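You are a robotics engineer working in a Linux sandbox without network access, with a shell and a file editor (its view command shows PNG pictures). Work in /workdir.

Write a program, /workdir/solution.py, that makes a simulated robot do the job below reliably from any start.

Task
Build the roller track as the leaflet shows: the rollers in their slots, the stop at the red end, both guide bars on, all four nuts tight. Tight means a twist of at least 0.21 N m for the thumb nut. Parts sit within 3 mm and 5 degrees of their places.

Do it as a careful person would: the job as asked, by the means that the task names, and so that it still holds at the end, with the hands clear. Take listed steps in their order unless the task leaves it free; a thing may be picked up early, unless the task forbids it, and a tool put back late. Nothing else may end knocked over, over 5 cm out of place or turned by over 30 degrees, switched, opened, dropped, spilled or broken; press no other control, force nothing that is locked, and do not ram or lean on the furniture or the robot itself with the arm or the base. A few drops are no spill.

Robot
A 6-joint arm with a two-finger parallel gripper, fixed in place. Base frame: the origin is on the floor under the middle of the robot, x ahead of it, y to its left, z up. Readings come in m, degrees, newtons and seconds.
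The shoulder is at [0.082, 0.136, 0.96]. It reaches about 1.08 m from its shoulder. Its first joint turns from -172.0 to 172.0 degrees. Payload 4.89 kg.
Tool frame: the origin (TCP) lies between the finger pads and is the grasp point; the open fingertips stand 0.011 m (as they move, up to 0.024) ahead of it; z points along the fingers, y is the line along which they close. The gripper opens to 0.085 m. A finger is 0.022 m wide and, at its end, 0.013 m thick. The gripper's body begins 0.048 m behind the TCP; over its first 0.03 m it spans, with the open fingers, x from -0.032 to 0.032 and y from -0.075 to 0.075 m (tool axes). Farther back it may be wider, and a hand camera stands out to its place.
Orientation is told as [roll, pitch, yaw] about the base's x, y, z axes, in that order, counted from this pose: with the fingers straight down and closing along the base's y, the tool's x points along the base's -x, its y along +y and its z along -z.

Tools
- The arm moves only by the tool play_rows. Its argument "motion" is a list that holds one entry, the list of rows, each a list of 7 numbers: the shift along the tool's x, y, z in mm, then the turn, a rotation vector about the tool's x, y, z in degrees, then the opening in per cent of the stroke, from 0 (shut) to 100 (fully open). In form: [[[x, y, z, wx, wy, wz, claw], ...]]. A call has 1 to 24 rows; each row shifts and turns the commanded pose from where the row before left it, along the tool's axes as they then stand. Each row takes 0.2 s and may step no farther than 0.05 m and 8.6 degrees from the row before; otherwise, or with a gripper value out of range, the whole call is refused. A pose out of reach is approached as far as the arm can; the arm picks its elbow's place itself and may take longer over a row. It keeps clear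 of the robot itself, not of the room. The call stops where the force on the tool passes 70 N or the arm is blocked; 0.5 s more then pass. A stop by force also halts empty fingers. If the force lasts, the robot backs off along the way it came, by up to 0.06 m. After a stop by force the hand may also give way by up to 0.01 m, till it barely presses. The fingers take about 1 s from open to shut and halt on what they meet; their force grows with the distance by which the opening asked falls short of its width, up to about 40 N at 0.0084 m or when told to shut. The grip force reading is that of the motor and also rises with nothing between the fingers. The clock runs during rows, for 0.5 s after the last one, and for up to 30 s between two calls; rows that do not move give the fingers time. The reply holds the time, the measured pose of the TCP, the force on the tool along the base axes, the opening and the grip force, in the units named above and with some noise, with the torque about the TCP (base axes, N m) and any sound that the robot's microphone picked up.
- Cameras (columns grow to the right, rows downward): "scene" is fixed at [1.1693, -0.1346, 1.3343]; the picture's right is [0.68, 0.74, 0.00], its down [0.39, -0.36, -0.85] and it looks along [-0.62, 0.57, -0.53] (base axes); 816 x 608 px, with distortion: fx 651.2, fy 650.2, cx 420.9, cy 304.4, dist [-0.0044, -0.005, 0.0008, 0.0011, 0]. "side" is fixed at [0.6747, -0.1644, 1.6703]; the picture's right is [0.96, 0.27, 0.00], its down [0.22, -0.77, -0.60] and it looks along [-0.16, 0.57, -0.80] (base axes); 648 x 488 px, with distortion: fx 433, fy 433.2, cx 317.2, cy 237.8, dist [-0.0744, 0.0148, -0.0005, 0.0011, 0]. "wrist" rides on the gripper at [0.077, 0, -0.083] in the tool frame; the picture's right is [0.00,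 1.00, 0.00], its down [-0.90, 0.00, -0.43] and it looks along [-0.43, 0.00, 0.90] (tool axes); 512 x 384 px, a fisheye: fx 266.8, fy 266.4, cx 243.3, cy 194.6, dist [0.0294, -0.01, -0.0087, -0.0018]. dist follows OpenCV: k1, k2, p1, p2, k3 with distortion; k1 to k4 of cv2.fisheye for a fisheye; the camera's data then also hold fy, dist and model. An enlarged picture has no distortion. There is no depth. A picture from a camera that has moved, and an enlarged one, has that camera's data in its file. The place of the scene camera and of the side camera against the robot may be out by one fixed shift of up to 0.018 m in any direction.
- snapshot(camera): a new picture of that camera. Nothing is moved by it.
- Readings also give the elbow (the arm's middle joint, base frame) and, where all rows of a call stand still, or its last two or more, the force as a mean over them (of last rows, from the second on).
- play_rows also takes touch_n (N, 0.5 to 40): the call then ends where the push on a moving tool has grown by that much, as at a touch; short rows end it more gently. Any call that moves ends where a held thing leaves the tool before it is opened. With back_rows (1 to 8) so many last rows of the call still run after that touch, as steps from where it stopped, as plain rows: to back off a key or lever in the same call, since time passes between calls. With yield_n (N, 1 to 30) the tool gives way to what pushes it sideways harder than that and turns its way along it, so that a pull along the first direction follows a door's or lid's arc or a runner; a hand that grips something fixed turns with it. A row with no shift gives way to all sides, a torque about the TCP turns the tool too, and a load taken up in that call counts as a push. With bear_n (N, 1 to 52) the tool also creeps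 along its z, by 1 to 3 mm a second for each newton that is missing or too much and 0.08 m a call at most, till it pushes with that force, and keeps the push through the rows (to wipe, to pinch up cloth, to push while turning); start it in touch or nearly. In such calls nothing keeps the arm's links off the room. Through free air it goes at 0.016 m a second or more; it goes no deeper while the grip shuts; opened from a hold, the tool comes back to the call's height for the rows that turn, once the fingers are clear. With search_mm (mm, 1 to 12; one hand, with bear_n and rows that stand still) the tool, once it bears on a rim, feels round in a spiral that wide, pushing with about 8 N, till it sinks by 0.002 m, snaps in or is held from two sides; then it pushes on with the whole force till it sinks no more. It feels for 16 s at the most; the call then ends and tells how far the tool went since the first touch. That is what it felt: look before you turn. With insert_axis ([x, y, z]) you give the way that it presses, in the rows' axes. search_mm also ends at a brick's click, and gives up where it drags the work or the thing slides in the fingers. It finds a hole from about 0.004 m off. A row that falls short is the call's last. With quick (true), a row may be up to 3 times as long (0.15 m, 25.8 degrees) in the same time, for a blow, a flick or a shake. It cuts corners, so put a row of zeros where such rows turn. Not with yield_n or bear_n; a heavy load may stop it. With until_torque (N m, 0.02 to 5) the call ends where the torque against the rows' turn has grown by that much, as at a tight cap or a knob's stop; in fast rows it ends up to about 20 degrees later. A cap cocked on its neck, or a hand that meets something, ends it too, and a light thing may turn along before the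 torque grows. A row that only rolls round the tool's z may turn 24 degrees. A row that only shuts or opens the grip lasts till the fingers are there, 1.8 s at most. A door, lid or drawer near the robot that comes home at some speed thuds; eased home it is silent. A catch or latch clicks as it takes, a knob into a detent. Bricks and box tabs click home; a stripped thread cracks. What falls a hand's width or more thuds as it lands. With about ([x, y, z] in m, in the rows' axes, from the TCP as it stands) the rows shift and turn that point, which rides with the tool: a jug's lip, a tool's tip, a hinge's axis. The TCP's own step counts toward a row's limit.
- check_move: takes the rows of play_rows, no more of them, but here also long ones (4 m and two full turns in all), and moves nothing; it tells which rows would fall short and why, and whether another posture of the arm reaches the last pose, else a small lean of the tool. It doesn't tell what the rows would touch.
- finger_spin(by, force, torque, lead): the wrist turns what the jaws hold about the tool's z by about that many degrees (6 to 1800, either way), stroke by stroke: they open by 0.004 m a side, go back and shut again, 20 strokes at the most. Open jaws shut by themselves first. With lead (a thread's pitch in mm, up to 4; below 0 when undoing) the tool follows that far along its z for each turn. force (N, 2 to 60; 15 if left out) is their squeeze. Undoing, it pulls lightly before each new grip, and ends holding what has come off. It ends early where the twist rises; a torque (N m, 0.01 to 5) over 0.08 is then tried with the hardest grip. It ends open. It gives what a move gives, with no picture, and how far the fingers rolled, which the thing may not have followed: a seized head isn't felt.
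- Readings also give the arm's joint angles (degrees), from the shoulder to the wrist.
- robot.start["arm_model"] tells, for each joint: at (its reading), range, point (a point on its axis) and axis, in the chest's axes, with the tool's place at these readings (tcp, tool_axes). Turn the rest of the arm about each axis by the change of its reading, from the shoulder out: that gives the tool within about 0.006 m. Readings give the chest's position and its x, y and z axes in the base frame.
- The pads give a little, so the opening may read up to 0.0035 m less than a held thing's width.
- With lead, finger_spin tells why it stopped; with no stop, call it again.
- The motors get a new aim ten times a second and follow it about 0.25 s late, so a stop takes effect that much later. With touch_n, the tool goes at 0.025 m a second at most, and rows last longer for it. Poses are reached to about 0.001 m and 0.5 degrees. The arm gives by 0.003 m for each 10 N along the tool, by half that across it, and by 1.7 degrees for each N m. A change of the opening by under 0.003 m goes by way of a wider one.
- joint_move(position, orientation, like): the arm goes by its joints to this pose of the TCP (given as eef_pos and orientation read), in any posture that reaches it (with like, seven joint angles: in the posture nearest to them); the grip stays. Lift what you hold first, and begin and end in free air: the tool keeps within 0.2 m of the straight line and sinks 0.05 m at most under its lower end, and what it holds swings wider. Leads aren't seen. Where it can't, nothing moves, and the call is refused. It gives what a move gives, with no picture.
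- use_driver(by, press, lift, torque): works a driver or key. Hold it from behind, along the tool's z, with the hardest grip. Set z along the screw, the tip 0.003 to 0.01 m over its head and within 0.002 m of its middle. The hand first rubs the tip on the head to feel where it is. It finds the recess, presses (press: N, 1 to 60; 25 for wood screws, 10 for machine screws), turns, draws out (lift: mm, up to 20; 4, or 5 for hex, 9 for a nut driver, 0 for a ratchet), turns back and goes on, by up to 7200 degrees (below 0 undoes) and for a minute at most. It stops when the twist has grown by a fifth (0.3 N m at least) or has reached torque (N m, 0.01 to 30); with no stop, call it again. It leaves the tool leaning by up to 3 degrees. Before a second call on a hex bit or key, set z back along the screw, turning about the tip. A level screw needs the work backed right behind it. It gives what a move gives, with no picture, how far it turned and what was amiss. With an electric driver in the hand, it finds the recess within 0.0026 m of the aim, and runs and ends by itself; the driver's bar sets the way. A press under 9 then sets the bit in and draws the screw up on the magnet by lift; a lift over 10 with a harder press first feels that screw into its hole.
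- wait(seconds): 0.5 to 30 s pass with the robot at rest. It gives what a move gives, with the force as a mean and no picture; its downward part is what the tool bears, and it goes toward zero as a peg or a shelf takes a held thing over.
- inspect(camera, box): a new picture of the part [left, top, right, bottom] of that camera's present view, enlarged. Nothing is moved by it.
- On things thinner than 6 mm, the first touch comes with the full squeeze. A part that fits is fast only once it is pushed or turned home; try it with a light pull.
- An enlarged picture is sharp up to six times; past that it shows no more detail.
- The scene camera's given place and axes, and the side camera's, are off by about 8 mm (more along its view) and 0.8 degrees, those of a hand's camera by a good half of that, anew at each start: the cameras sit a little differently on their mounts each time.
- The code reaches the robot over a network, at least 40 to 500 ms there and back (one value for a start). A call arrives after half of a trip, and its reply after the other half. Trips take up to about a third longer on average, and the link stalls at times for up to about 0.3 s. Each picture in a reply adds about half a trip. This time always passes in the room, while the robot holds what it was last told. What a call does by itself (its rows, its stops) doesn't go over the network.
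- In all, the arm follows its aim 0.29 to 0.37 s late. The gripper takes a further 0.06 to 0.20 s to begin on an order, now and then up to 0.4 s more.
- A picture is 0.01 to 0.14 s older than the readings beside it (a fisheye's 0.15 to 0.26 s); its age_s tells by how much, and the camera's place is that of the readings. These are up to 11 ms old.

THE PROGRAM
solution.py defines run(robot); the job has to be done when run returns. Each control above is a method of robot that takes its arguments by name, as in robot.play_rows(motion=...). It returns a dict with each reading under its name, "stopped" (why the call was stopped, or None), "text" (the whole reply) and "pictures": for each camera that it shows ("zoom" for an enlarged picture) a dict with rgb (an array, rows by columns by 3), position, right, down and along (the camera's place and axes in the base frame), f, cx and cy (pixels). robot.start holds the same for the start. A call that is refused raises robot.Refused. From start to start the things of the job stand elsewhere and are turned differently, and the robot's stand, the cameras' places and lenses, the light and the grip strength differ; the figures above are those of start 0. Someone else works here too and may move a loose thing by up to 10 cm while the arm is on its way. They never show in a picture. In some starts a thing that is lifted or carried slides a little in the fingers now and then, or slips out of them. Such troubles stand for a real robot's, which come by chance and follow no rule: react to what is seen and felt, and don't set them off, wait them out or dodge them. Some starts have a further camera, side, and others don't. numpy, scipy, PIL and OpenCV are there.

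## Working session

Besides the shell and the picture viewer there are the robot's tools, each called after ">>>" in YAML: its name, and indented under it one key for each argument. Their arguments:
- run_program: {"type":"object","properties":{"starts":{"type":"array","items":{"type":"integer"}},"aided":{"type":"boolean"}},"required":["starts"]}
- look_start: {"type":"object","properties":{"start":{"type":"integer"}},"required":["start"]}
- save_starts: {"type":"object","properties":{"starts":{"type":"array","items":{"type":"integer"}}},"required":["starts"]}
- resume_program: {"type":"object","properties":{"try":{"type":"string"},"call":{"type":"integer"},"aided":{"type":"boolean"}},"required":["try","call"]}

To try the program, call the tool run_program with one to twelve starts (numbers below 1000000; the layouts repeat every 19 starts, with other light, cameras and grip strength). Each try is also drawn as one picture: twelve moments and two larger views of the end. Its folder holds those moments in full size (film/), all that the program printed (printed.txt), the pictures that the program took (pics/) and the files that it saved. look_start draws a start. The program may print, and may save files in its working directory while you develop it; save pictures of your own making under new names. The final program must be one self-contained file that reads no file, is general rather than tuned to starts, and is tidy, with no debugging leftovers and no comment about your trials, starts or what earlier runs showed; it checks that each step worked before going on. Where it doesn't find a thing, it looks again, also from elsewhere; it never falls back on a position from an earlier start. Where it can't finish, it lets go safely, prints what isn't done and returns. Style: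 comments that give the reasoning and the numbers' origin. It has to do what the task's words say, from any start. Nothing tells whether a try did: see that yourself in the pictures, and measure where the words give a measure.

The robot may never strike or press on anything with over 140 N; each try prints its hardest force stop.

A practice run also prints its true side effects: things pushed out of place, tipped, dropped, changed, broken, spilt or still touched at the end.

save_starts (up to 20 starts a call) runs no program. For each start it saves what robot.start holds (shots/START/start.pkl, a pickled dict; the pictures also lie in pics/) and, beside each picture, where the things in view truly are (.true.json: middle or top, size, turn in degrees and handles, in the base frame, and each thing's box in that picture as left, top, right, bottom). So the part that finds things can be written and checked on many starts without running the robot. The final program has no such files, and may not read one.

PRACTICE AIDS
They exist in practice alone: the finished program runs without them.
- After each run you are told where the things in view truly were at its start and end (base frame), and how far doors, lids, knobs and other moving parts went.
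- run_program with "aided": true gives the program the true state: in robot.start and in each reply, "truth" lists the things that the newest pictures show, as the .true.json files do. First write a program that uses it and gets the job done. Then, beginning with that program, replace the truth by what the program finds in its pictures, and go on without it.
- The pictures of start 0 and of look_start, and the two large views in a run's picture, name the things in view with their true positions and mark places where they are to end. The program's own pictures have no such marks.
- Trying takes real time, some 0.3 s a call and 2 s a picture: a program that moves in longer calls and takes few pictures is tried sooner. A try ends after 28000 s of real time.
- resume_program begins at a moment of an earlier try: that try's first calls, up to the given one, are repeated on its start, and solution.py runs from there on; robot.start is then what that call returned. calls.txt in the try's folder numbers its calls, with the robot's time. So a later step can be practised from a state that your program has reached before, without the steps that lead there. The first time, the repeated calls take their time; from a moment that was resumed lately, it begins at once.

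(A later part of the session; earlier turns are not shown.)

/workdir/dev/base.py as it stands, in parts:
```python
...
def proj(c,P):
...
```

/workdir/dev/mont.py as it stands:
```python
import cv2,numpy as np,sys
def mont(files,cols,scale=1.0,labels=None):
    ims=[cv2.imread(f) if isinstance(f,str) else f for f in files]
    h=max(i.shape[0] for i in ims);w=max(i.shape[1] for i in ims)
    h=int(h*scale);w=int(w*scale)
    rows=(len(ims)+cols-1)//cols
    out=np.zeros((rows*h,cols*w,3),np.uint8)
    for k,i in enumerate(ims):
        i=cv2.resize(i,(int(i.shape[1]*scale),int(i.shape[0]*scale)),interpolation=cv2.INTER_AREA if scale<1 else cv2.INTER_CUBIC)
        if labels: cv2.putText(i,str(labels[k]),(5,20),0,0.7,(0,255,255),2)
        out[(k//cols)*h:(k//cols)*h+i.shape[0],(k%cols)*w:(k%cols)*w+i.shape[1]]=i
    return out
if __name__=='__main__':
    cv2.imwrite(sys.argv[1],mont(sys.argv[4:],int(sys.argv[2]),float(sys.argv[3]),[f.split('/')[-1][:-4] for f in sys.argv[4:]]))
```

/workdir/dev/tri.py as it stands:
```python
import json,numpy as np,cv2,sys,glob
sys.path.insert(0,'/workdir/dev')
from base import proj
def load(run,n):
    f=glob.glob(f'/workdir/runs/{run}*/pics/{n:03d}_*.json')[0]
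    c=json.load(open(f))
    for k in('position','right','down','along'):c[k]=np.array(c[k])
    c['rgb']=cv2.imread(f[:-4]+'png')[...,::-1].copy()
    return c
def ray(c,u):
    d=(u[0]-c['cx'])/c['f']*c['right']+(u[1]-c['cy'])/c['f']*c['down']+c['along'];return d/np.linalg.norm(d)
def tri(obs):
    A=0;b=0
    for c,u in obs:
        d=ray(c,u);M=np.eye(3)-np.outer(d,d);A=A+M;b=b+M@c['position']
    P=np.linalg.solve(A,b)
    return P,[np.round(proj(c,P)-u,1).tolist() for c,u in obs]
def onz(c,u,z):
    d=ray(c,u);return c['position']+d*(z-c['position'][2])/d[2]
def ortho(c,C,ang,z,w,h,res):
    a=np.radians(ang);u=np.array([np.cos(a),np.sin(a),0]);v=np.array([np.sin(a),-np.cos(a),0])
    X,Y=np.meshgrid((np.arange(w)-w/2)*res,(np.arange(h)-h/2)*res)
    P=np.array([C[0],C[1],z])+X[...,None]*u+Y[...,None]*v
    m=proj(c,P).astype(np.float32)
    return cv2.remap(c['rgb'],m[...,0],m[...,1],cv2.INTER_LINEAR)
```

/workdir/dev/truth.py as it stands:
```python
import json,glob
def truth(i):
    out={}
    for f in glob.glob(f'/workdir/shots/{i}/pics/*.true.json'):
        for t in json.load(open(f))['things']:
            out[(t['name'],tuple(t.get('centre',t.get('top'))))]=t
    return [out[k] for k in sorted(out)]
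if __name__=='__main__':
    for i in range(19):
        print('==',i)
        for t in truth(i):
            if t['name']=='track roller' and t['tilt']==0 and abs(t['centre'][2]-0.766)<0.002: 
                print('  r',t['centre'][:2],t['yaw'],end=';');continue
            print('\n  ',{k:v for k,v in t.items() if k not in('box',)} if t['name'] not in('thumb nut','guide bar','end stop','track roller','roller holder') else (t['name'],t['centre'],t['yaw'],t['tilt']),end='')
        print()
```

>>> run_program:
  starts: [0,1,2,3,4,5,6,7,8,9]
  aided: true

```text
start 0: the program ran to its end; ended at 23 s after 13 calls; force stops 0; side effects: none; picture: runs/006_start0/film.png
truly, at the start (base frame, m): track roller middle [0.156, 0.828, 0.756], turned -33.0 degrees; track roller middle [0.198, 0.745, 0.766], turned -58.0 degrees; track roller middle [0.227, 0.697, 0.766], turned -58.0 degrees; track roller middle [0.257, 0.649, 0.766], turned -58.0 degrees; track roller middle [0.62, 0.251, 0.766], turned -44.0 degrees; track roller middle [0.661, 0.213, 0.766], turned -44.0 degrees; track roller middle [0.701, 0.174, 0.766], turned -44.0 degrees; track roller middle [0.851, 0.16, 0.752], turned -45.0 degrees; end stop middle [0.392, 0.952, 0.761], turned -160.0 degrees; guide bar middle [0.56, 0.616, 0.748], turned -46.0 degrees; guide bar middle [0.576, 0.534, 0.748], turned -46.0 degrees; thumb nut middle [0.789, 0.366, 0.749], turned -119.0 degrees; thumb nut middle [0.805, 0.295, 0.749], turned -49.0 degrees; thumb nut middle [0.785, 0.46, 0.749], turned 136.0 degrees; thumb nut middle [0.94, 0.514, 0.749], turned -5.0 degrees; roller holder middle [0.681, 0.193, 0.755], turned -44.0 degrees
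truly, at the end (base frame, m): track roller middle [0.156, 0.828, 0.756], turned -33.0 degrees; track roller middle [0.198, 0.745, 0.766], turned -58.0 degrees; track roller middle [0.227, 0.697, 0.766], turned -58.0 degrees; track roller middle [0.257, 0.649, 0.766], turned -58.0 degrees; track roller middle [0.62, 0.251, 0.766], turned -44.0 degrees; track roller middle [0.661, 0.213, 0.766], turned -44.0 degrees; track roller middle [0.701, 0.174, 0.766], turned -44.0 degrees; track roller middle [0.851, 0.16, 0.752], turned -45.0 degrees; end stop middle [0.392, 0.952, 0.761], turned -160.0 degrees; guide bar middle [0.56, 0.616, 0.748], turned -46.0 degrees; guide bar middle [0.576, 0.534, 0.748], turned -46.0 degrees; thumb nut middle [0.789, 0.366, 0.749], turned -119.0 degrees; thumb nut middle [0.805, 0.295, 0.749], turned -49.0 degrees; thumb nut middle [0.785, 0.46, 0.749], turned 136.0 degrees; thumb nut middle [0.94, 0.514, 0.749], turned -5.0 degrees; roller holder middle [0.681, 0.193, 0.755], turned -44.0 degrees

start 1: the program ran to its end; ended at 19 s after 13 calls; force stops 0; side effects: none; picture: runs/006_start1/film.png
truly, at the start (base frame, m): track roller middle [0.179, 0.706, 0.756], turned -81.0 degrees; track roller middle [0.289, 0.677, 0.766], turned -42.0 degrees; track roller middle [0.33, 0.64, 0.766], turned -42.0 degrees; track roller middle [0.372, 0.602, 0.766], turned -42.0 degrees; track roller middle [0.711, 0.271, 0.766], turned -46.0 degrees; track roller middle [0.75, 0.231, 0.766], turned -46.0 degrees; track roller middle [0.79, 0.191, 0.766], turned -46.0 degrees; track roller middle [0.926, 0.143, 0.752], turned 123.0 degrees; end stop middle [0.475, 0.886, 0.761], turned 64.0 degrees; guide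 bar middle [0.706, 0.561, 0.748], turned -44.0 degrees; guide bar middle [0.643, 0.566, 0.748], turned -45.0 degrees; thumb nut middle [0.844, 0.369, 0.749], turned 45.0 degrees; thumb nut middle [0.878, 0.311, 0.749], turned -122.0 degrees; thumb nut middle [1.003, 0.482, 0.749], turned -88.0 degrees; thumb nut middle [0.955, 0.451, 0.749], turned 131.0 degrees; roller holder middle [0.31, 0.659, 0.755], turned -42.0 degrees
truly, at the end (base frame, m): track roller middle [0.179, 0.706, 0.756], turned -81.0 degrees; track roller middle [0.289, 0.677, 0.766], turned -42.0 degrees; track roller middle [0.33, 0.64, 0.766], turned -42.0 degrees; track roller middle [0.372, 0.602, 0.766], turned -42.0 degrees; track roller middle [0.711, 0.271, 0.766], turned -46.0 degrees; track roller middle [0.75, 0.231, 0.766], turned -46.0 degrees; track roller middle [0.79, 0.191, 0.766], turned -46.0 degrees; track roller middle [0.926, 0.143, 0.752], turned 123.0 degrees; end stop middle [0.475, 0.886, 0.761], turned 64.0 degrees; guide bar middle [0.706, 0.561, 0.748], turned -44.0 degrees; guide bar middle [0.643, 0.566, 0.748], turned -45.0 degrees; thumb nut middle [0.844, 0.369, 0.749], turned 45.0 degrees; thumb nut middle [0.878, 0.311, 0.749], turned -122.0 degrees; thumb nut middle [1.003, 0.482, 0.749], turned -88.0 degrees; thumb nut middle [0.955, 0.451, 0.749], turned 131.0 degrees; roller holder middle [0.77, 0.211, 0.755], turned -46.0 degrees

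start 2: the program ran to its end; ended at 23 s after 13 calls; force stops 0; side effects: none; picture: runs/006_start2/film.png
truly, at the start (base frame, m): track roller middle [0.119, 0.794, 0.752], turned 144.0 degrees; track roller middle [0.186, 0.702, 0.766], turned -49.0 degrees; track roller middle [0.223, 0.66, 0.766], turned -49.0 degrees; track roller middle [0.281, 0.577, 0.752], turned -40.0 degrees; track roller middle [0.681, 0.241, 0.766], turned -43.0 degrees; track roller middle [0.722, 0.203, 0.766], turned -43.0 degrees; track roller middle [0.763, 0.165, 0.766], turned -43.0 degrees; track roller middle [0.804, 0.127, 0.766], turned -43.0 degrees; end stop middle [0.446, 0.847, 0.761], turned -16.0 degrees; guide bar middle [0.599, 0.61, 0.748], turned 139.0 degrees; guide bar middle [0.532, 0.552, 0.748], turned -50.0 degrees; thumb nut middle [0.709, 0.372, 0.749], turned -108.0 degrees; thumb nut middle [0.848, 0.347, 0.749], turned -178.0 degrees; thumb nut middle [0.78, 0.427, 0.749], turned -30.0 degrees; thumb nut middle [0.907, 0.226, 0.749], turned -130.0 degrees; roller holder middle [0.204, 0.681, 0.755], turned -49.0 degrees
truly, at the end (base frame, m): track roller middle [0.119, 0.794, 0.752], turned 144.0 degrees; track roller middle [0.186, 0.702, 0.766], turned -49.0 degrees; track roller middle [0.223, 0.66, 0.766], turned -49.0 degrees; track roller middle [0.281, 0.577, 0.752], turned -40.0 degrees; track roller middle [0.681, 0.241, 0.766], turned -43.0 degrees; track roller middle [0.722, 0.203, 0.766], turned -43.0 degrees; track roller middle [0.763, 0.165, 0.766], turned -43.0 degrees; track roller middle [0.804, 0.127, 0.766], turned -43.0 degrees; end stop middle [0.446, 0.847, 0.761], turned -16.0 degrees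; guide bar middle [0.599, 0.61, 0.748], turned 139.0 degrees; guide bar middle [0.532, 0.552, 0.748], turned -50.0 degrees; thumb nut middle [0.709, 0.372, 0.749], turned -108.0 degrees; thumb nut middle [0.848, 0.347, 0.749], turned -178.0 degrees; thumb nut middle [0.78, 0.427, 0.749], turned -30.0 degrees; thumb nut middle [0.907, 0.226, 0.749], turned -130.0 degrees; roller holder middle [0.743, 0.184, 0.755], turned -43.0 degrees

start 3: the program ran to its end; ended at 22 s after 13 calls; force stops 0; side effects: none; picture: runs/006_start3/film.png
truly, at the start (base frame, m): track roller middle [0.18, 0.873, 0.752], turned -34.0 degrees; track roller middle [0.197, 0.75, 0.766], turned -45.0 degrees; track roller middle [0.237, 0.711, 0.766], turned -45.0 degrees; track roller middle [0.276, 0.671, 0.766], turned -45.0 degrees; track roller middle [0.693, 0.255, 0.766], turned -37.0 degrees; track roller middle [0.738, 0.222, 0.766], turned -37.0 degrees; track roller middle [0.783, 0.188, 0.766], turned -37.0 degrees; track roller middle [0.827, 0.154, 0.766], turned -37.0 degrees; end stop middle [0.417, 0.849, 0.761], turned 29.0 degrees; guide bar middle [0.655, 0.644, 0.748], turned -41.0 degrees; guide bar middle [0.61, 0.56, 0.748], turned -45.0 degrees; thumb nut middle [0.778, 0.385, 0.749], turned -137.0 degrees; thumb nut middle [0.861, 0.328, 0.749], turned -127.0 degrees; thumb nut middle [0.705, 0.377, 0.749], turned -58.0 degrees; thumb nut middle [0.834, 0.447, 0.749], turned -6.0 degrees; roller holder middle [0.76, 0.205, 0.755], turned -37.0 degrees
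truly, at the end (base frame, m): track roller middle [0.18, 0.873, 0.752], turned -34.0 degrees; track roller middle [0.197, 0.75, 0.766], turned -45.0 degrees; track roller middle [0.237, 0.711, 0.766], turned -45.0 degrees; track roller middle [0.276, 0.671, 0.766], turned -45.0 degrees; track roller middle [0.693, 0.255, 0.766], turned -37.0 degrees; track roller middle [0.738, 0.222, 0.766], turned -37.0 degrees; track roller middle [0.783, 0.188, 0.766], turned -37.0 degrees; track roller middle [0.827, 0.154, 0.766], turned -37.0 degrees; end stop middle [0.417, 0.849, 0.761], turned 29.0 degrees; guide bar middle [0.655, 0.644, 0.748], turned -41.0 degrees; guide bar middle [0.61, 0.56, 0.748], turned -45.0 degrees; thumb nut middle [0.778, 0.385, 0.749], turned -137.0 degrees; thumb nut middle [0.861, 0.328, 0.749], turned -127.0 degrees; thumb nut middle [0.705, 0.377, 0.749], turned -58.0 degrees; thumb nut middle [0.834, 0.447, 0.749], turned -6.0 degrees; roller holder middle [0.76, 0.205, 0.755], turned -37.0 degrees

start 4: the program ran to its end; ended at 15 s after 13 calls; force stops 0; side effects: none; picture: runs/006_start4/film.png
truly, at the start (base frame, m): track roller middle [0.142, 0.779, 0.766], turned -59.0 degrees; track roller middle [0.171, 0.731, 0.766], turned -59.0 degrees; track roller middle [0.199, 0.683, 0.766], turned -59.0 degrees; track roller middle [0.228, 0.635, 0.766], turned -59.0 degrees; track roller middle [0.6, 0.267, 0.766], turned -45.0 degrees; track roller middle [0.64, 0.228, 0.766], turned -45.0 degrees; track roller middle [0.679, 0.188, 0.766], turned -45.0 degrees; track roller middle [0.719, 0.149, 0.766], turned -45.0 degrees; end stop middle [0.323, 0.849, 0.761], turned 30.0 degrees; guide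 bar middle [0.649, 0.607, 0.748], turned 138.0 degrees; guide bar middle [0.52, 0.565, 0.748], turned -43.0 degrees; thumb nut middle [0.732, 0.411, 0.749], turned -50.0 degrees; thumb nut middle [0.736, 0.345, 0.749], turned -146.0 degrees; thumb nut middle [0.653, 0.513, 0.749], turned -176.0 degrees; thumb nut middle [0.842, 0.506, 0.749], turned 163.0 degrees; roller holder middle [0.185, 0.707, 0.755], turned -59.0 degrees
truly, at the end (base frame, m): track roller middle [0.142, 0.779, 0.766], turned -59.0 degrees; track roller middle [0.171, 0.731, 0.766], turned -59.0 degrees; track roller middle [0.199, 0.683, 0.766], turned -59.0 degrees; track roller middle [0.228, 0.635, 0.766], turned -59.0 degrees; track roller middle [0.6, 0.267, 0.766], turned -45.0 degrees; track roller middle [0.64, 0.228, 0.766], turned -45.0 degrees; track roller middle [0.679, 0.188, 0.766], turned -45.0 degrees; track roller middle [0.719, 0.149, 0.766], turned -45.0 degrees; end stop middle [0.323, 0.849, 0.761], turned 30.0 degrees; guide bar middle [0.649, 0.607, 0.748], turned 138.0 degrees; guide bar middle [0.52, 0.565, 0.748], turned -43.0 degrees; thumb nut middle [0.732, 0.411, 0.749], turned -50.0 degrees; thumb nut middle [0.736, 0.345, 0.749], turned -146.0 degrees; thumb nut middle [0.653, 0.513, 0.749], turned -176.0 degrees; thumb nut middle [0.842, 0.506, 0.749], turned 163.0 degrees; roller holder middle [0.659, 0.208, 0.755], turned -45.0 degrees

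start 5: the program ran to its end; ended at 18 s after 13 calls; force stops 0; side effects: none; picture: runs/006_start5/film.png
truly, at the start (base frame, m): track roller middle [0.039, 0.694, 0.752], turned 126.0 degrees; track roller middle [0.09, 0.596, 0.766], turned -45.0 degrees; track roller middle [0.129, 0.557, 0.766], turned -45.0 degrees; track roller middle [0.169, 0.517, 0.766], turned -45.0 degrees; track roller middle [0.573, 0.134, 0.766], turned -53.0 degrees; track roller middle [0.607, 0.089, 0.766], turned -53.0 degrees; track roller middle [0.641, 0.045, 0.766], turned -53.0 degrees; track roller middle [0.674, 0.0, 0.766], turned -53.0 degrees; end stop middle [0.273, 0.806, 0.761], turned 167.0 degrees; guide bar middle [0.449, 0.553, 0.748], turned -44.0 degrees; guide bar middle [0.421, 0.462, 0.748], turned -45.0 degrees; thumb nut middle [0.708, 0.3, 0.749], turned -27.0 degrees; thumb nut middle [0.728, 0.183, 0.749], turned -90.0 degrees; thumb nut middle [0.632, 0.37, 0.749], turned -68.0 degrees; thumb nut middle [0.777, 0.248, 0.749], turned -88.0 degrees; roller holder middle [0.109, 0.576, 0.755], turned -45.0 degrees
truly, at the end (base frame, m): track roller middle [0.039, 0.694, 0.752], turned 126.0 degrees; track roller middle [0.09, 0.596, 0.766], turned -45.0 degrees; track roller middle [0.129, 0.557, 0.766], turned -45.0 degrees; track roller middle [0.169, 0.517, 0.766], turned -45.0 degrees; track roller middle [0.573, 0.134, 0.766], turned -53.0 degrees; track roller middle [0.607, 0.089, 0.766], turned -53.0 degrees; track roller middle [0.641, 0.045, 0.766], turned -53.0 degrees; track roller middle [0.674, 0.0, 0.766], turned -53.0 degrees; end stop middle [0.273, 0.806, 0.761], turned 167.0 degrees; guide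 bar middle [0.449, 0.553, 0.748], turned -44.0 degrees; guide bar middle [0.421, 0.462, 0.748], turned -45.0 degrees; thumb nut middle [0.708, 0.3, 0.749], turned -27.0 degrees; thumb nut middle [0.728, 0.183, 0.749], turned -90.0 degrees; thumb nut middle [0.632, 0.37, 0.749], turned -68.0 degrees; thumb nut middle [0.777, 0.248, 0.749], turned -88.0 degrees; roller holder middle [0.624, 0.067, 0.755], turned -53.0 degrees

start 6: the program ran to its end; ended at 15 s after 13 calls; force stops 0; side effects: none; picture: runs/006_start6/film.png
truly, at the start (base frame, m): track roller middle [0.059, 0.68, 0.766], turned -33.0 degrees; track roller middle [0.106, 0.649, 0.766], turned -33.0 degrees; track roller middle [0.153, 0.618, 0.766], turned -33.0 degrees; track roller middle [0.258, 0.552, 0.752], turned -46.0 degrees; track roller middle [0.547, 0.191, 0.766], turned -41.0 degrees; track roller middle [0.589, 0.154, 0.766], turned -41.0 degrees; track roller middle [0.631, 0.117, 0.766], turned -41.0 degrees; track roller middle [0.759, 0.063, 0.752], turned 125.0 degrees; end stop middle [0.291, 0.75, 0.761], turned 36.0 degrees; guide bar middle [0.567, 0.492, 0.748], turned -42.0 degrees; guide bar middle [0.498, 0.455, 0.748], turned -48.0 degrees; thumb nut middle [0.664, 0.274, 0.749], turned -139.0 degrees; thumb nut middle [0.75, 0.229, 0.749], turned -130.0 degrees; thumb nut middle [0.795, 0.278, 0.749], turned -94.0 degrees; thumb nut middle [0.744, 0.326, 0.749], turned -151.0 degrees; roller holder middle [0.129, 0.633, 0.755], turned -33.0 degrees
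truly, at the end (base frame, m): track roller middle [0.059, 0.68, 0.766], turned -33.0 degrees; track roller middle [0.106, 0.649, 0.766], turned -33.0 degrees; track roller middle [0.153, 0.618, 0.766], turned -33.0 degrees; track roller middle [0.258, 0.552, 0.752], turned -46.0 degrees; track roller middle [0.547, 0.191, 0.766], turned -41.0 degrees; track roller middle [0.589, 0.154, 0.766], turned -41.0 degrees; track roller middle [0.631, 0.117, 0.766], turned -41.0 degrees; track roller middle [0.759, 0.063, 0.752], turned 125.0 degrees; end stop middle [0.291, 0.75, 0.761], turned 36.0 degrees; guide bar middle [0.567, 0.492, 0.748], turned -42.0 degrees; guide bar middle [0.498, 0.455, 0.748], turned -48.0 degrees; thumb nut middle [0.664, 0.274, 0.749], turned -139.0 degrees; thumb nut middle [0.75, 0.229, 0.749], turned -130.0 degrees; thumb nut middle [0.795, 0.278, 0.749], turned -94.0 degrees; thumb nut middle [0.744, 0.326, 0.749], turned -151.0 degrees; roller holder middle [0.61, 0.135, 0.755], turned -41.0 degrees

start 7: the program ran to its end; ended at 17 s after 13 calls; force stops 0; side effects: none; picture: runs/006_start7/film.png
truly, at the start (base frame, m): track roller middle [0.081, 0.815, 0.766], turned -45.0 degrees; track roller middle [0.121, 0.776, 0.766], turned -45.0 degrees; track roller middle [0.16, 0.736, 0.766], turned -45.0 degrees; track roller middle [0.2, 0.697, 0.766], turned -45.0 degrees; track roller middle [0.54, 0.286, 0.766], turned -43.0 degrees; track roller middle [0.581, 0.247, 0.766], turned -43.0 degrees; track roller middle [0.622, 0.209, 0.766], turned -43.0 degrees; track roller middle [0.663, 0.171, 0.766], turned -43.0 degrees; end stop middle [0.291, 0.943, 0.761], turned -59.0 degrees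; guide bar middle [0.538, 0.574, 0.748], turned -44.0 degrees; guide bar middle [0.442, 0.566, 0.748], turned -49.0 degrees; thumb nut middle [0.614, 0.405, 0.749], turned -136.0 degrees; thumb nut middle [0.727, 0.365, 0.749], turned 14.0 degrees; thumb nut middle [0.758, 0.556, 0.749], turned -149.0 degrees; thumb nut middle [0.797, 0.304, 0.749], turned -1.0 degrees; roller holder middle [0.602, 0.228, 0.755], turned -43.0 degrees
truly, at the end (base frame, m): track roller middle [0.081, 0.815, 0.766], turned -45.0 degrees; track roller middle [0.121, 0.776, 0.766], turned -45.0 degrees; track roller middle [0.16, 0.736, 0.766], turned -45.0 degrees; track roller middle [0.2, 0.697, 0.766], turned -45.0 degrees; track roller middle [0.54, 0.286, 0.766], turned -43.0 degrees; track roller middle [0.581, 0.247, 0.766], turned -43.0 degrees; track roller middle [0.622, 0.209, 0.766], turned -43.0 degrees; track roller middle [0.663, 0.171, 0.766], turned -43.0 degrees; end stop middle [0.291, 0.943, 0.761], turned -59.0 degrees; guide bar middle [0.538, 0.574, 0.748], turned -44.0 degrees; guide bar middle [0.442, 0.566, 0.748], turned -49.0 degrees; thumb nut middle [0.614, 0.405, 0.749], turned -136.0 degrees; thumb nut middle [0.727, 0.365, 0.749], turned 14.0 degrees; thumb nut middle [0.758, 0.556, 0.749], turned -149.0 degrees; thumb nut middle [0.797, 0.304, 0.749], turned -1.0 degrees; roller holder middle [0.602, 0.228, 0.755], turned -43.0 degrees

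start 8: the program ran to its end; ended at 18 s after 13 calls; force stops 0; side effects: none; picture: runs/006_start8/film.png
truly, at the start (base frame, m): track roller middle [0.088, 0.68, 0.766], turned -48.0 degrees; track roller middle [0.126, 0.638, 0.766], turned -48.0 degrees; track roller middle [0.163, 0.597, 0.766], turned -48.0 degrees; track roller middle [0.301, 0.484, 0.757], turned 5.0 degrees; track roller middle [0.538, 0.183, 0.766], turned -46.0 degrees; track roller middle [0.577, 0.143, 0.766], turned -46.0 degrees; track roller middle [0.616, 0.103, 0.766], turned -46.0 degrees; track roller middle [0.713, 0.055, 0.752], turned -57.0 degrees; end stop middle [0.393, 0.775, 0.761], turned -47.0 degrees; guide bar middle [0.521, 0.552, 0.748], turned -50.0 degrees; guide bar middle [0.461, 0.517, 0.748], turned -47.0 degrees; thumb nut middle [0.698, 0.26, 0.749], turned 135.0 degrees; thumb nut middle [0.759, 0.358, 0.749], turned 126.0 degrees; thumb nut middle [0.651, 0.335, 0.749], turned -112.0 degrees; thumb nut middle [0.84, 0.236, 0.749], turned 42.0 degrees; roller holder middle [0.597, 0.123, 0.755], turned -46.0 degrees
truly, at the end (base frame, m): track roller middle [0.088, 0.68, 0.766], turned -48.0 degrees; track roller middle [0.126, 0.638, 0.766], turned -48.0 degrees; track roller middle [0.163, 0.597, 0.766], turned -48.0 degrees; track roller middle [0.301, 0.484, 0.757], turned 5.0 degrees; track roller middle [0.538, 0.183, 0.766], turned -46.0 degrees; track roller middle [0.577, 0.143, 0.766], turned -46.0 degrees; track roller middle [0.616, 0.103, 0.766], turned -46.0 degrees; track roller middle [0.713, 0.055, 0.752], turned -57.0 degrees; end stop middle [0.393, 0.775, 0.761], turned -47.0 degrees; guide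 bar middle [0.521, 0.552, 0.748], turned -50.0 degrees; guide bar middle [0.461, 0.517, 0.748], turned -47.0 degrees; thumb nut middle [0.698, 0.26, 0.749], turned 135.0 degrees; thumb nut middle [0.759, 0.358, 0.749], turned 126.0 degrees; thumb nut middle [0.651, 0.335, 0.749], turned -112.0 degrees; thumb nut middle [0.84, 0.236, 0.749], turned 42.0 degrees; leaflet middle [0.71, 0.638, 0.873], turned -49.0 degrees

start 9: the program ran to its end; ended at 14 s after 13 calls; force stops 0; side effects: none; picture: runs/006_start9/film.png
truly, at the start (base frame, m): track roller middle [0.219, 0.758, 0.766], turned -40.0 degrees; track roller middle [0.262, 0.722, 0.766], turned -40.0 degrees; track roller middle [0.305, 0.686, 0.766], turned -40.0 degrees; track roller middle [0.348, 0.65, 0.766], turned -40.0 degrees; track roller middle [0.702, 0.274, 0.766], turned -52.0 degrees; track roller middle [0.736, 0.229, 0.766], turned -52.0 degrees; track roller middle [0.77, 0.185, 0.766], turned -52.0 degrees; track roller middle [0.805, 0.141, 0.766], turned -52.0 degrees; end stop middle [0.446, 0.87, 0.761], turned 16.0 degrees; guide bar middle [0.651, 0.644, 0.748], turned -50.0 degrees; guide bar middle [0.629, 0.566, 0.748], turned -47.0 degrees; thumb nut middle [0.842, 0.425, 0.749], turned -112.0 degrees; thumb nut middle [0.897, 0.267, 0.749], turned -56.0 degrees; thumb nut middle [0.791, 0.397, 0.749], turned -42.0 degrees; thumb nut middle [0.931, 0.447, 0.749], turned -36.0 degrees; roller holder middle [0.283, 0.704, 0.755], turned -40.0 degrees
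truly, at the end (base frame, m): track roller middle [0.219, 0.758, 0.766], turned -40.0 degrees; track roller middle [0.262, 0.722, 0.766], turned -40.0 degrees; track roller middle [0.305, 0.686, 0.766], turned -40.0 degrees; track roller middle [0.348, 0.65, 0.766], turned -40.0 degrees; track roller middle [0.702, 0.274, 0.766], turned -52.0 degrees; track roller middle [0.736, 0.229, 0.766], turned -52.0 degrees; track roller middle [0.77, 0.185, 0.766], turned -52.0 degrees; track roller middle [0.805, 0.141, 0.766], turned -52.0 degrees; end stop middle [0.446, 0.87, 0.761], turned 16.0 degrees; guide bar middle [0.651, 0.644, 0.748], turned -50.0 degrees; guide bar middle [0.629, 0.566, 0.748], turned -47.0 degrees; thumb nut middle [0.842, 0.425, 0.749], turned -112.0 degrees; thumb nut middle [0.897, 0.267, 0.749], turned -56.0 degrees; thumb nut middle [0.791, 0.397, 0.749], turned -42.0 degrees; thumb nut middle [0.931, 0.447, 0.749], turned -36.0 degrees; roller holder middle [0.753, 0.207, 0.755], turned -52.0 degrees
```

>>> run_program:
  starts: [10,11,12,13,14,15,16,17,18]
  aided: true

```text
start 10: the program ran to its end; ended at 17 s after 13 calls; force stops 0; side effects: none; picture: runs/007_start10/film.png
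truly, at the start (base frame, m): track roller middle [0.115, 0.644, 0.766], turned -50.0 degrees; track roller middle [0.151, 0.601, 0.766], turned -50.0 degrees; track roller middle [0.187, 0.557, 0.766], turned -50.0 degrees; track roller middle [0.222, 0.514, 0.766], turned -50.0 degrees; track roller middle [0.604, 0.123, 0.766], turned -40.0 degrees; track roller middle [0.647, 0.086, 0.766], turned -40.0 degrees; track roller middle [0.69, 0.05, 0.766], turned -40.0 degrees; track roller middle [0.734, -0.049, 0.752], turned -31.0 degrees; end stop middle [0.274, 0.785, 0.761], turned 131.0 degrees; guide bar middle [0.61, 0.444, 0.748], turned -42.0 degrees; guide bar middle [0.487, 0.471, 0.748], turned -47.0 degrees; thumb nut middle [0.711, 0.249, 0.749], turned -108.0 degrees; thumb nut middle [0.788, 0.181, 0.749], turned 109.0 degrees; thumb nut middle [0.786, 0.401, 0.749], turned 9.0 degrees; thumb nut middle [0.857, 0.137, 0.749], turned 176.0 degrees; roller holder middle [0.668, 0.068, 0.755], turned -40.0 degrees
truly, at the end (base frame, m): track roller middle [0.115, 0.644, 0.766], turned -50.0 degrees; track roller middle [0.151, 0.601, 0.766], turned -50.0 degrees; track roller middle [0.187, 0.557, 0.766], turned -50.0 degrees; track roller middle [0.222, 0.514, 0.766], turned -50.0 degrees; track roller middle [0.604, 0.123, 0.766], turned -40.0 degrees; track roller middle [0.647, 0.086, 0.766], turned -40.0 degrees; track roller middle [0.69, 0.05, 0.766], turned -40.0 degrees; track roller middle [0.734, -0.049, 0.752], turned -31.0 degrees; end stop middle [0.274, 0.785, 0.761], turned 131.0 degrees; guide bar middle [0.61, 0.444, 0.748], turned -42.0 degrees; guide bar middle [0.487, 0.471, 0.748], turned -47.0 degrees; thumb nut middle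 [0.711, 0.249, 0.749], turned -108.0 degrees; thumb nut middle [0.788, 0.181, 0.749], turned 109.0 degrees; thumb nut middle [0.786, 0.401, 0.749], turned 9.0 degrees; thumb nut middle [0.857, 0.137, 0.749], turned 176.0 degrees; roller holder middle [0.668, 0.068, 0.755], turned -40.0 degrees

start 11: the program ran to its end; ended at 20 s after 13 calls; force stops 0; side effects: none; picture: runs/007_start11/film.png
truly, at the start (base frame, m): track roller middle [0.031, 0.817, 0.752], turned -68.0 degrees; track roller middle [0.029, 0.661, 0.766], turned -48.0 degrees; track roller middle [0.066, 0.62, 0.766], turned -48.0 degrees; track roller middle [0.104, 0.579, 0.766], turned -48.0 degrees; track roller middle [0.457, 0.183, 0.766], turned -44.0 degrees; track roller middle [0.498, 0.144, 0.766], turned -44.0 degrees; track roller middle [0.538, 0.105, 0.766], turned -44.0 degrees; track roller middle [0.676, 0.132, 0.752], turned 161.0 degrees; end stop middle [0.258, 0.832, 0.761], turned -80.0 degrees; guide bar middle [0.416, 0.585, 0.748], turned -45.0 degrees; guide bar middle [0.35, 0.576, 0.748], turned -46.0 degrees; thumb nut middle [0.551, 0.334, 0.749], turned -152.0 degrees; thumb nut middle [0.509, 0.309, 0.749], turned -44.0 degrees; thumb nut middle [0.65, 0.259, 0.749], turned 85.0 degrees; thumb nut middle [0.737, 0.312, 0.749], turned 140.0 degrees; roller holder middle [0.518, 0.125, 0.755], turned -44.0 degrees
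truly, at the end (base frame, m): track roller middle [0.031, 0.817, 0.752], turned -68.0 degrees; track roller middle [0.029, 0.661, 0.766], turned -48.0 degrees; track roller middle [0.066, 0.62, 0.766], turned -48.0 degrees; track roller middle [0.104, 0.579, 0.766], turned -48.0 degrees; track roller middle [0.457, 0.183, 0.766], turned -44.0 degrees; track roller middle [0.498, 0.144, 0.766], turned -44.0 degrees; track roller middle [0.538, 0.105, 0.766], turned -44.0 degrees; track roller middle [0.676, 0.132, 0.752], turned 161.0 degrees; end stop middle [0.258, 0.832, 0.761], turned -80.0 degrees; guide bar middle [0.416, 0.585, 0.748], turned -45.0 degrees; guide bar middle [0.35, 0.576, 0.748], turned -46.0 degrees; thumb nut middle [0.551, 0.334, 0.749], turned -152.0 degrees; thumb nut middle [0.509, 0.309, 0.749], turned -44.0 degrees; thumb nut middle [0.65, 0.259, 0.749], turned 85.0 degrees; thumb nut middle [0.737, 0.312, 0.749], turned 140.0 degrees; leaflet middle [0.628, 0.658, 0.873], turned -46.0 degrees

start 12: the program ran to its end; ended at 18 s after 13 calls; force stops 0; side effects: none; picture: runs/007_start12/film.png
truly, at the start (base frame, m): track roller middle [0.21, 0.781, 0.766], turned -60.0 degrees; track roller middle [0.238, 0.732, 0.766], turned -60.0 degrees; track roller middle [0.267, 0.684, 0.766], turned -60.0 degrees; track roller middle [0.295, 0.636, 0.766], turned -60.0 degrees; track roller middle [0.695, 0.251, 0.766], turned -45.0 degrees; track roller middle [0.735, 0.212, 0.766], turned -45.0 degrees; track roller middle [0.774, 0.172, 0.766], turned -45.0 degrees; track roller middle [0.814, 0.132, 0.766], turned -45.0 degrees; end stop middle [0.45, 0.882, 0.761], turned -85.0 degrees; guide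 bar middle [0.67, 0.585, 0.748], turned -45.0 degrees; guide bar middle [0.629, 0.548, 0.748], turned -48.0 degrees; thumb nut middle [0.831, 0.401, 0.749], turned -142.0 degrees; thumb nut middle [0.887, 0.285, 0.749], turned -135.0 degrees; thumb nut middle [0.849, 0.338, 0.749], turned -14.0 degrees; thumb nut middle [0.94, 0.522, 0.749], turned -141.0 degrees; roller holder middle [0.755, 0.192, 0.755], turned -45.0 degrees
truly, at the end (base frame, m): track roller middle [0.21, 0.781, 0.766], turned -60.0 degrees; track roller middle [0.238, 0.732, 0.766], turned -60.0 degrees; track roller middle [0.267, 0.684, 0.766], turned -60.0 degrees; track roller middle [0.295, 0.636, 0.766], turned -60.0 degrees; track roller middle [0.695, 0.251, 0.766], turned -45.0 degrees; track roller middle [0.735, 0.212, 0.766], turned -45.0 degrees; track roller middle [0.774, 0.172, 0.766], turned -45.0 degrees; track roller middle [0.814, 0.132, 0.766], turned -45.0 degrees; end stop middle [0.45, 0.882, 0.761], turned -85.0 degrees; guide bar middle [0.67, 0.585, 0.748], turned -45.0 degrees; guide bar middle [0.629, 0.548, 0.748], turned -48.0 degrees; thumb nut middle [0.831, 0.401, 0.749], turned -142.0 degrees; thumb nut middle [0.887, 0.285, 0.749], turned -135.0 degrees; thumb nut middle [0.849, 0.338, 0.749], turned -14.0 degrees; thumb nut middle [0.94, 0.522, 0.749], turned -141.0 degrees; roller holder middle [0.755, 0.192, 0.755], turned -45.0 degrees

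start 13: the program ran to its end; ended at 19 s after 13 calls; force stops 0; side effects: none; picture: runs/007_start13/film.png
truly, at the start (base frame, m): track roller middle [0.179, 0.799, 0.752], turned 110.0 degrees; track roller middle [0.239, 0.694, 0.766], turned -44.0 degrees; track roller middle [0.279, 0.655, 0.766], turned -44.0 degrees; track roller middle [0.319, 0.616, 0.766], turned -44.0 degrees; track roller middle [0.695, 0.285, 0.766], turned -44.0 degrees; track roller middle [0.736, 0.247, 0.766], turned -44.0 degrees; track roller middle [0.776, 0.208, 0.766], turned -44.0 degrees; track roller middle [0.817, 0.169, 0.766], turned -44.0 degrees; end stop middle [0.339, 0.937, 0.761], turned 76.0 degrees; guide bar middle [0.581, 0.734, 0.748], turned 129.0 degrees; guide bar middle [0.539, 0.666, 0.748], turned -49.0 degrees; thumb nut middle [0.747, 0.426, 0.749], turned -144.0 degrees; thumb nut middle [0.849, 0.332, 0.749], turned -117.0 degrees; thumb nut middle [0.808, 0.499, 0.749], turned -176.0 degrees; thumb nut middle [0.813, 0.418, 0.749], turned 53.0 degrees; roller holder middle [0.756, 0.227, 0.755], turned -44.0 degrees
truly, at the end (base frame, m): track roller middle [0.179, 0.799, 0.752], turned 110.0 degrees; track roller middle [0.239, 0.694, 0.766], turned -44.0 degrees; track roller middle [0.279, 0.655, 0.766], turned -44.0 degrees; track roller middle [0.319, 0.616, 0.766], turned -44.0 degrees; track roller middle [0.695, 0.285, 0.766], turned -44.0 degrees; track roller middle [0.736, 0.247, 0.766], turned -44.0 degrees; track roller middle [0.776, 0.208, 0.766], turned -44.0 degrees; track roller middle [0.817, 0.169, 0.766], turned -44.0 degrees; end stop middle [0.339, 0.937, 0.761], turned 76.0 degrees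; guide bar middle [0.581, 0.734, 0.748], turned 129.0 degrees; guide bar middle [0.539, 0.666, 0.748], turned -49.0 degrees; thumb nut middle [0.747, 0.426, 0.749], turned -144.0 degrees; thumb nut middle [0.849, 0.332, 0.749], turned -117.0 degrees; thumb nut middle [0.808, 0.499, 0.749], turned -176.0 degrees; thumb nut middle [0.813, 0.418, 0.749], turned 53.0 degrees; leaflet middle [0.798, 0.746, 0.873], turned -47.0 degrees

start 14: the program ran to its end; ended at 17 s after 13 calls; force stops 0; side effects: none; picture: runs/007_start14/film.png
truly, at the start (base frame, m): track roller middle [0.117, 0.664, 0.755], turned 99.0 degrees; track roller middle [0.218, 0.609, 0.766], turned -50.0 degrees; track roller middle [0.254, 0.566, 0.766], turned -50.0 degrees; track roller middle [0.29, 0.523, 0.766], turned -50.0 degrees; track roller middle [0.646, 0.189, 0.766], turned -54.0 degrees; track roller middle [0.679, 0.144, 0.766], turned -54.0 degrees; track roller middle [0.712, 0.099, 0.766], turned -54.0 degrees; track roller middle [0.828, 0.064, 0.752], turned -62.0 degrees; end stop middle [0.359, 0.867, 0.761], turned -171.0 degrees; guide bar middle [0.575, 0.553, 0.748], turned -48.0 degrees; guide bar middle [0.513, 0.52, 0.748], turned -48.0 degrees; thumb nut middle [0.747, 0.368, 0.749], turned -77.0 degrees; thumb nut middle [0.739, 0.299, 0.749], turned -162.0 degrees; thumb nut middle [0.831, 0.402, 0.749], turned 81.0 degrees; thumb nut middle [0.913, 0.336, 0.749], turned 51.0 degrees; leaflet middle [0.669, 0.716, 0.873], turned -55.0 degrees
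truly, at the end (base frame, m): track roller middle [0.117, 0.664, 0.755], turned 99.0 degrees; track roller middle [0.218, 0.609, 0.766], turned -50.0 degrees; track roller middle [0.254, 0.566, 0.766], turned -50.0 degrees; track roller middle [0.29, 0.523, 0.766], turned -50.0 degrees; track roller middle [0.646, 0.189, 0.766], turned -54.0 degrees; track roller middle [0.679, 0.144, 0.766], turned -54.0 degrees; track roller middle [0.712, 0.099, 0.766], turned -54.0 degrees; track roller middle [0.828, 0.064, 0.752], turned -62.0 degrees; end stop middle [0.359, 0.867, 0.761], turned -171.0 degrees; guide bar middle [0.575, 0.553, 0.748], turned -48.0 degrees; guide bar middle [0.513, 0.52, 0.748], turned -48.0 degrees; thumb nut middle [0.747, 0.368, 0.749], turned -77.0 degrees; thumb nut middle [0.739, 0.299, 0.749], turned -162.0 degrees; thumb nut middle [0.831, 0.402, 0.749], turned 81.0 degrees; thumb nut middle [0.913, 0.336, 0.749], turned 51.0 degrees; roller holder middle [0.696, 0.121, 0.755], turned -54.0 degrees

start 15: the program ran to its end; ended at 17 s after 13 calls; force stops 0; side effects: none; picture: runs/007_start15/film.png
truly, at the start (base frame, m): track roller middle [0.0, 0.641, 0.766], turned -34.0 degrees; track roller middle [0.046, 0.609, 0.766], turned -34.0 degrees; track roller middle [0.092, 0.578, 0.766], turned -34.0 degrees; track roller middle [0.138, 0.546, 0.766], turned -34.0 degrees; track roller middle [0.477, 0.209, 0.766], turned -48.0 degrees; track roller middle [0.515, 0.168, 0.766], turned -48.0 degrees; track roller middle [0.553, 0.127, 0.766], turned -48.0 degrees; track roller middle [0.591, 0.085, 0.766], turned -48.0 degrees; end stop middle [0.22, 0.825, 0.761], turned 75.0 degrees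; guide bar middle [0.471, 0.577, 0.748], turned 132.0 degrees; guide bar middle [0.391, 0.53, 0.748], turned 123.0 degrees; thumb nut middle [0.589, 0.346, 0.749], turned -111.0 degrees; thumb nut middle [0.668, 0.384, 0.749], turned -146.0 degrees; thumb nut middle [0.737, 0.408, 0.749], turned 59.0 degrees; thumb nut middle [0.69, 0.179, 0.749], turned 132.0 degrees; roller holder middle [0.069, 0.594, 0.755], turned -34.0 degrees
truly, at the end (base frame, m): track roller middle [0.0, 0.641, 0.766], turned -34.0 degrees; track roller middle [0.046, 0.609, 0.766], turned -34.0 degrees; track roller middle [0.092, 0.578, 0.766], turned -34.0 degrees; track roller middle [0.138, 0.546, 0.766], turned -34.0 degrees; track roller middle [0.477, 0.209, 0.766], turned -48.0 degrees; track roller middle [0.515, 0.168, 0.766], turned -48.0 degrees; track roller middle [0.553, 0.127, 0.766], turned -48.0 degrees; track roller middle [0.591, 0.085, 0.766], turned -48.0 degrees; end stop middle [0.22, 0.825, 0.761], turned 75.0 degrees; guide bar middle [0.471, 0.577, 0.748], turned 132.0 degrees; guide bar middle [0.391, 0.53, 0.748], turned 123.0 degrees; thumb nut middle [0.589, 0.346, 0.749], turned -111.0 degrees; thumb nut middle [0.668, 0.384, 0.749], turned -146.0 degrees; thumb nut middle [0.737, 0.408, 0.749], turned 59.0 degrees; thumb nut middle [0.69, 0.179, 0.749], turned 132.0 degrees; roller holder middle [0.534, 0.147, 0.755], turned -48.0 degrees

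start 16: the program ran to its end; ended at 19 s after 13 calls; force stops 0; side effects: none; picture: runs/007_start16/film.png
truly, at the start (base frame, m): track roller middle [0.088, 0.668, 0.752], turned 142.0 degrees; track roller middle [0.167, 0.592, 0.766], turned -43.0 degrees; track roller middle [0.207, 0.554, 0.766], turned -43.0 degrees; track roller middle [0.248, 0.515, 0.766], turned -43.0 degrees; track roller middle [0.575, 0.148, 0.766], turned -43.0 degrees; track roller middle [0.616, 0.109, 0.766], turned -43.0 degrees; track roller middle [0.657, 0.071, 0.766], turned -43.0 degrees; track roller middle [0.697, 0.032, 0.766], turned -43.0 degrees; end stop middle [0.338, 0.749, 0.761], turned 107.0 degrees; guide bar middle [0.541, 0.486, 0.748], turned -44.0 degrees; guide bar middle [0.507, 0.412, 0.748], turned -45.0 degrees; thumb nut middle [0.701, 0.289, 0.749], turned -127.0 degrees; thumb nut middle [0.794, 0.177, 0.749], turned -24.0 degrees; thumb nut middle [0.777, 0.242, 0.749], turned 102.0 degrees; thumb nut middle [0.783, 0.359, 0.749], turned 162.0 degrees; roller holder middle [0.187, 0.573, 0.755], turned -43.0 degrees
truly, at the end (base frame, m): track roller middle [0.088, 0.668, 0.752], turned 142.0 degrees; track roller middle [0.167, 0.592, 0.766], turned -43.0 degrees; track roller middle [0.207, 0.554, 0.766], turned -43.0 degrees; track roller middle [0.248, 0.515, 0.766], turned -43.0 degrees; track roller middle [0.575, 0.148, 0.766], turned -43.0 degrees; track roller middle [0.616, 0.109, 0.766], turned -43.0 degrees; track roller middle [0.657, 0.071, 0.766], turned -43.0 degrees; track roller middle [0.697, 0.032, 0.766], turned -43.0 degrees; end stop middle [0.338, 0.749, 0.761], turned 107.0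 degrees; guide bar middle [0.541, 0.486, 0.748], turned -44.0 degrees; guide bar middle [0.507, 0.412, 0.748], turned -45.0 degrees; thumb nut middle [0.701, 0.289, 0.749], turned -127.0 degrees; thumb nut middle [0.794, 0.177, 0.749], turned -24.0 degrees; thumb nut middle [0.777, 0.242, 0.749], turned 102.0 degrees; thumb nut middle [0.783, 0.359, 0.749], turned 162.0 degrees; roller holder middle [0.636, 0.09, 0.755], turned -43.0 degrees

start 17: the program ran to its end; ended at 16 s after 13 calls; force stops 0; side effects: none; picture: runs/007_start17/film.png
truly, at the start (base frame, m): track roller middle [0.021, 0.757, 0.752], turned -46.0 degrees; track roller middle [0.09, 0.667, 0.766], turned -45.0 degrees; track roller middle [0.129, 0.627, 0.766], turned -45.0 degrees; track roller middle [0.188, 0.552, 0.752], turned 130.0 degrees; track roller middle [0.508, 0.204, 0.766], turned -38.0 degrees; track roller middle [0.552, 0.17, 0.766], turned -38.0 degrees; track roller middle [0.596, 0.135, 0.766], turned -38.0 degrees; track roller middle [0.711, 0.14, 0.752], turned 139.0 degrees; end stop middle [0.23, 0.826, 0.761], turned 83.0 degrees; guide bar middle [0.554, 0.579, 0.748], turned -44.0 degrees; guide bar middle [0.445, 0.565, 0.748], turned -39.0 degrees; thumb nut middle [0.691, 0.353, 0.749], turned 112.0 degrees; thumb nut middle [0.704, 0.296, 0.749], turned 128.0 degrees; thumb nut middle [0.78, 0.475, 0.749], turned -35.0 degrees; thumb nut middle [0.825, 0.378, 0.749], turned 176.0 degrees; roller holder middle [0.11, 0.647, 0.755], turned -45.0 degrees
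truly, at the end (base frame, m): track roller middle [0.021, 0.757, 0.752], turned -46.0 degrees; track roller middle [0.09, 0.667, 0.766], turned -45.0 degrees; track roller middle [0.129, 0.627, 0.766], turned -45.0 degrees; track roller middle [0.188, 0.552, 0.752], turned 130.0 degrees; track roller middle [0.508, 0.204, 0.766], turned -38.0 degrees; track roller middle [0.552, 0.17, 0.766], turned -38.0 degrees; track roller middle [0.596, 0.135, 0.766], turned -38.0 degrees; track roller middle [0.711, 0.14, 0.752], turned 139.0 degrees; end stop middle [0.23, 0.826, 0.761], turned 83.0 degrees; guide bar middle [0.554, 0.579, 0.748], turned -44.0 degrees; guide bar middle [0.445, 0.565, 0.748], turned -39.0 degrees; thumb nut middle [0.691, 0.353, 0.749], turned 112.0 degrees; thumb nut middle [0.704, 0.296, 0.749], turned 128.0 degrees; thumb nut middle [0.78, 0.475, 0.749], turned -35.0 degrees; thumb nut middle [0.825, 0.378, 0.749], turned 176.0 degrees; roller holder middle [0.574, 0.152, 0.755], turned -38.0 degrees

start 18: the program ran to its end; ended at 21 s after 13 calls; force stops 0; side effects: none; picture: runs/007_start18/film.png
truly, at the start (base frame, m): track roller middle [0.159, 0.752, 0.766], turned -52.0 degrees; track roller middle [0.193, 0.708, 0.766], turned -52.0 degrees; track roller middle [0.228, 0.664, 0.766], turned -52.0 degrees; track roller middle [0.262, 0.619, 0.766], turned -52.0 degrees; track roller middle [0.616, 0.245, 0.766], turned -33.0 degrees; track roller middle [0.663, 0.214, 0.766], turned -33.0 degrees; track roller middle [0.71, 0.184, 0.766], turned -33.0 degrees; track roller middle [0.875, 0.161, 0.752], turned 133.0 degrees; end stop middle [0.401, 0.816, 0.761], turned 107.0 degrees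; guide bar middle [0.634, 0.59, 0.748], turned -47.0 degrees; guide bar middle [0.539, 0.566, 0.748], turned -42.0 degrees; thumb nut middle [0.729, 0.419, 0.749], turned 138.0 degrees; thumb nut middle [0.816, 0.335, 0.749], turned -113.0 degrees; thumb nut middle [0.842, 0.425, 0.749], turned -9.0 degrees; thumb nut middle [0.905, 0.478, 0.749], turned 34.0 degrees; roller holder middle [0.687, 0.199, 0.755], turned -33.0 degrees
truly, at the end (base frame, m): track roller middle [0.159, 0.752, 0.766], turned -52.0 degrees; track roller middle [0.193, 0.708, 0.766], turned -52.0 degrees; track roller middle [0.228, 0.664, 0.766], turned -52.0 degrees; track roller middle [0.262, 0.619, 0.766], turned -52.0 degrees; track roller middle [0.616, 0.245, 0.766], turned -33.0 degrees; track roller middle [0.663, 0.214, 0.766], turned -33.0 degrees; track roller middle [0.71, 0.184, 0.766], turned -33.0 degrees; track roller middle [0.875, 0.161, 0.752], turned 133.0 degrees; end stop middle [0.401, 0.816, 0.761], turned 107.0 degrees; guide bar middle [0.634, 0.59, 0.748], turned -47.0 degrees; guide bar middle [0.539, 0.566, 0.748], turned -42.0 degrees; thumb nut middle [0.729, 0.419, 0.749], turned 138.0 degrees; thumb nut middle [0.816, 0.335, 0.749], turned -113.0 degrees; thumb nut middle [0.842, 0.425, 0.749], turned -9.0 degrees; thumb nut middle [0.905, 0.478, 0.749], turned 34.0 degrees; roller holder middle [0.687, 0.199, 0.755], turned -33.0 degrees
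```

```bash
cd /workdir; cat > dev/survey_view.py <<'E'
import sys;sys.path.insert(0,'/workdir/dev')
from tri import *
from mont import mont
from truth import truth
def loadall(d,pat='*_wrist'):
    out=[]
    for f in sorted(glob.glob(d+'/pics/'+pat+'.json')):
        c=json.load(open(f))
        for k in('position','right','down','along'):c[k]=np.array(c[k])
        c['rgb']=cv2.imread(f[:-4]+'png')[...,::-1].copy();c['name']=f.split('/')[-1][:-5];out.append(c)
    return out
if __name__=='__main__':
  ims=[]
  for i in range(19):
    d=glob.glob(f'/workdir/runs/00[67]_start{i}')[0]
    L=loadall(d)[1:]
    b=np.mean([t['centre'] for t in truth(i) if t['name']=='guide bar'],0)
    C=b-0.035*np.array([1,1,0]);res=0.002;w,h=640,340
    a=np.radians(-45);u=np.array([np.cos(a),np.sin(a),0]);v=np.array([np.sin(a),-np.cos(a),0])
    X,Y=np.meshgrid((np.arange(w)-w/2)*res,(np.arange(h)-h/2)*res)
    P=np.array([C[0],C[1],0.755])+X[...,None]*u+Y[...,None]*v
    best=np.full((h,w),9.);out=np.zeros((h,w,3),np.uint8)
    for c in L:
        m=proj(c,P).astype(np.float32);im=cv2.remap(c['rgb'],m[...,0],m[...,1],cv2.INTER_LINEAR)
        d=np.linalg.norm((P-c['position'])[...,:2],axis=-1)+(m[...,1]>245)*1+(m[...,1]<2)*5+(np.abs(m[...,0]-243)>220)*5
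        s=d<best;out[s]=im[s];best[s]=d[s]
    ims.append(np.clip(out[...,::-1]*1.4,0,255).astype(np.uint8))
  cv2.imwrite('view/a.png',mont(ims[:10],3,1,list(range(10))));cv2.imwrite('view/b.png',mont(ims[10:],3,1,list(range(10,19))))
E
python3 dev/survey_view.py
```

```text
(no output)
```

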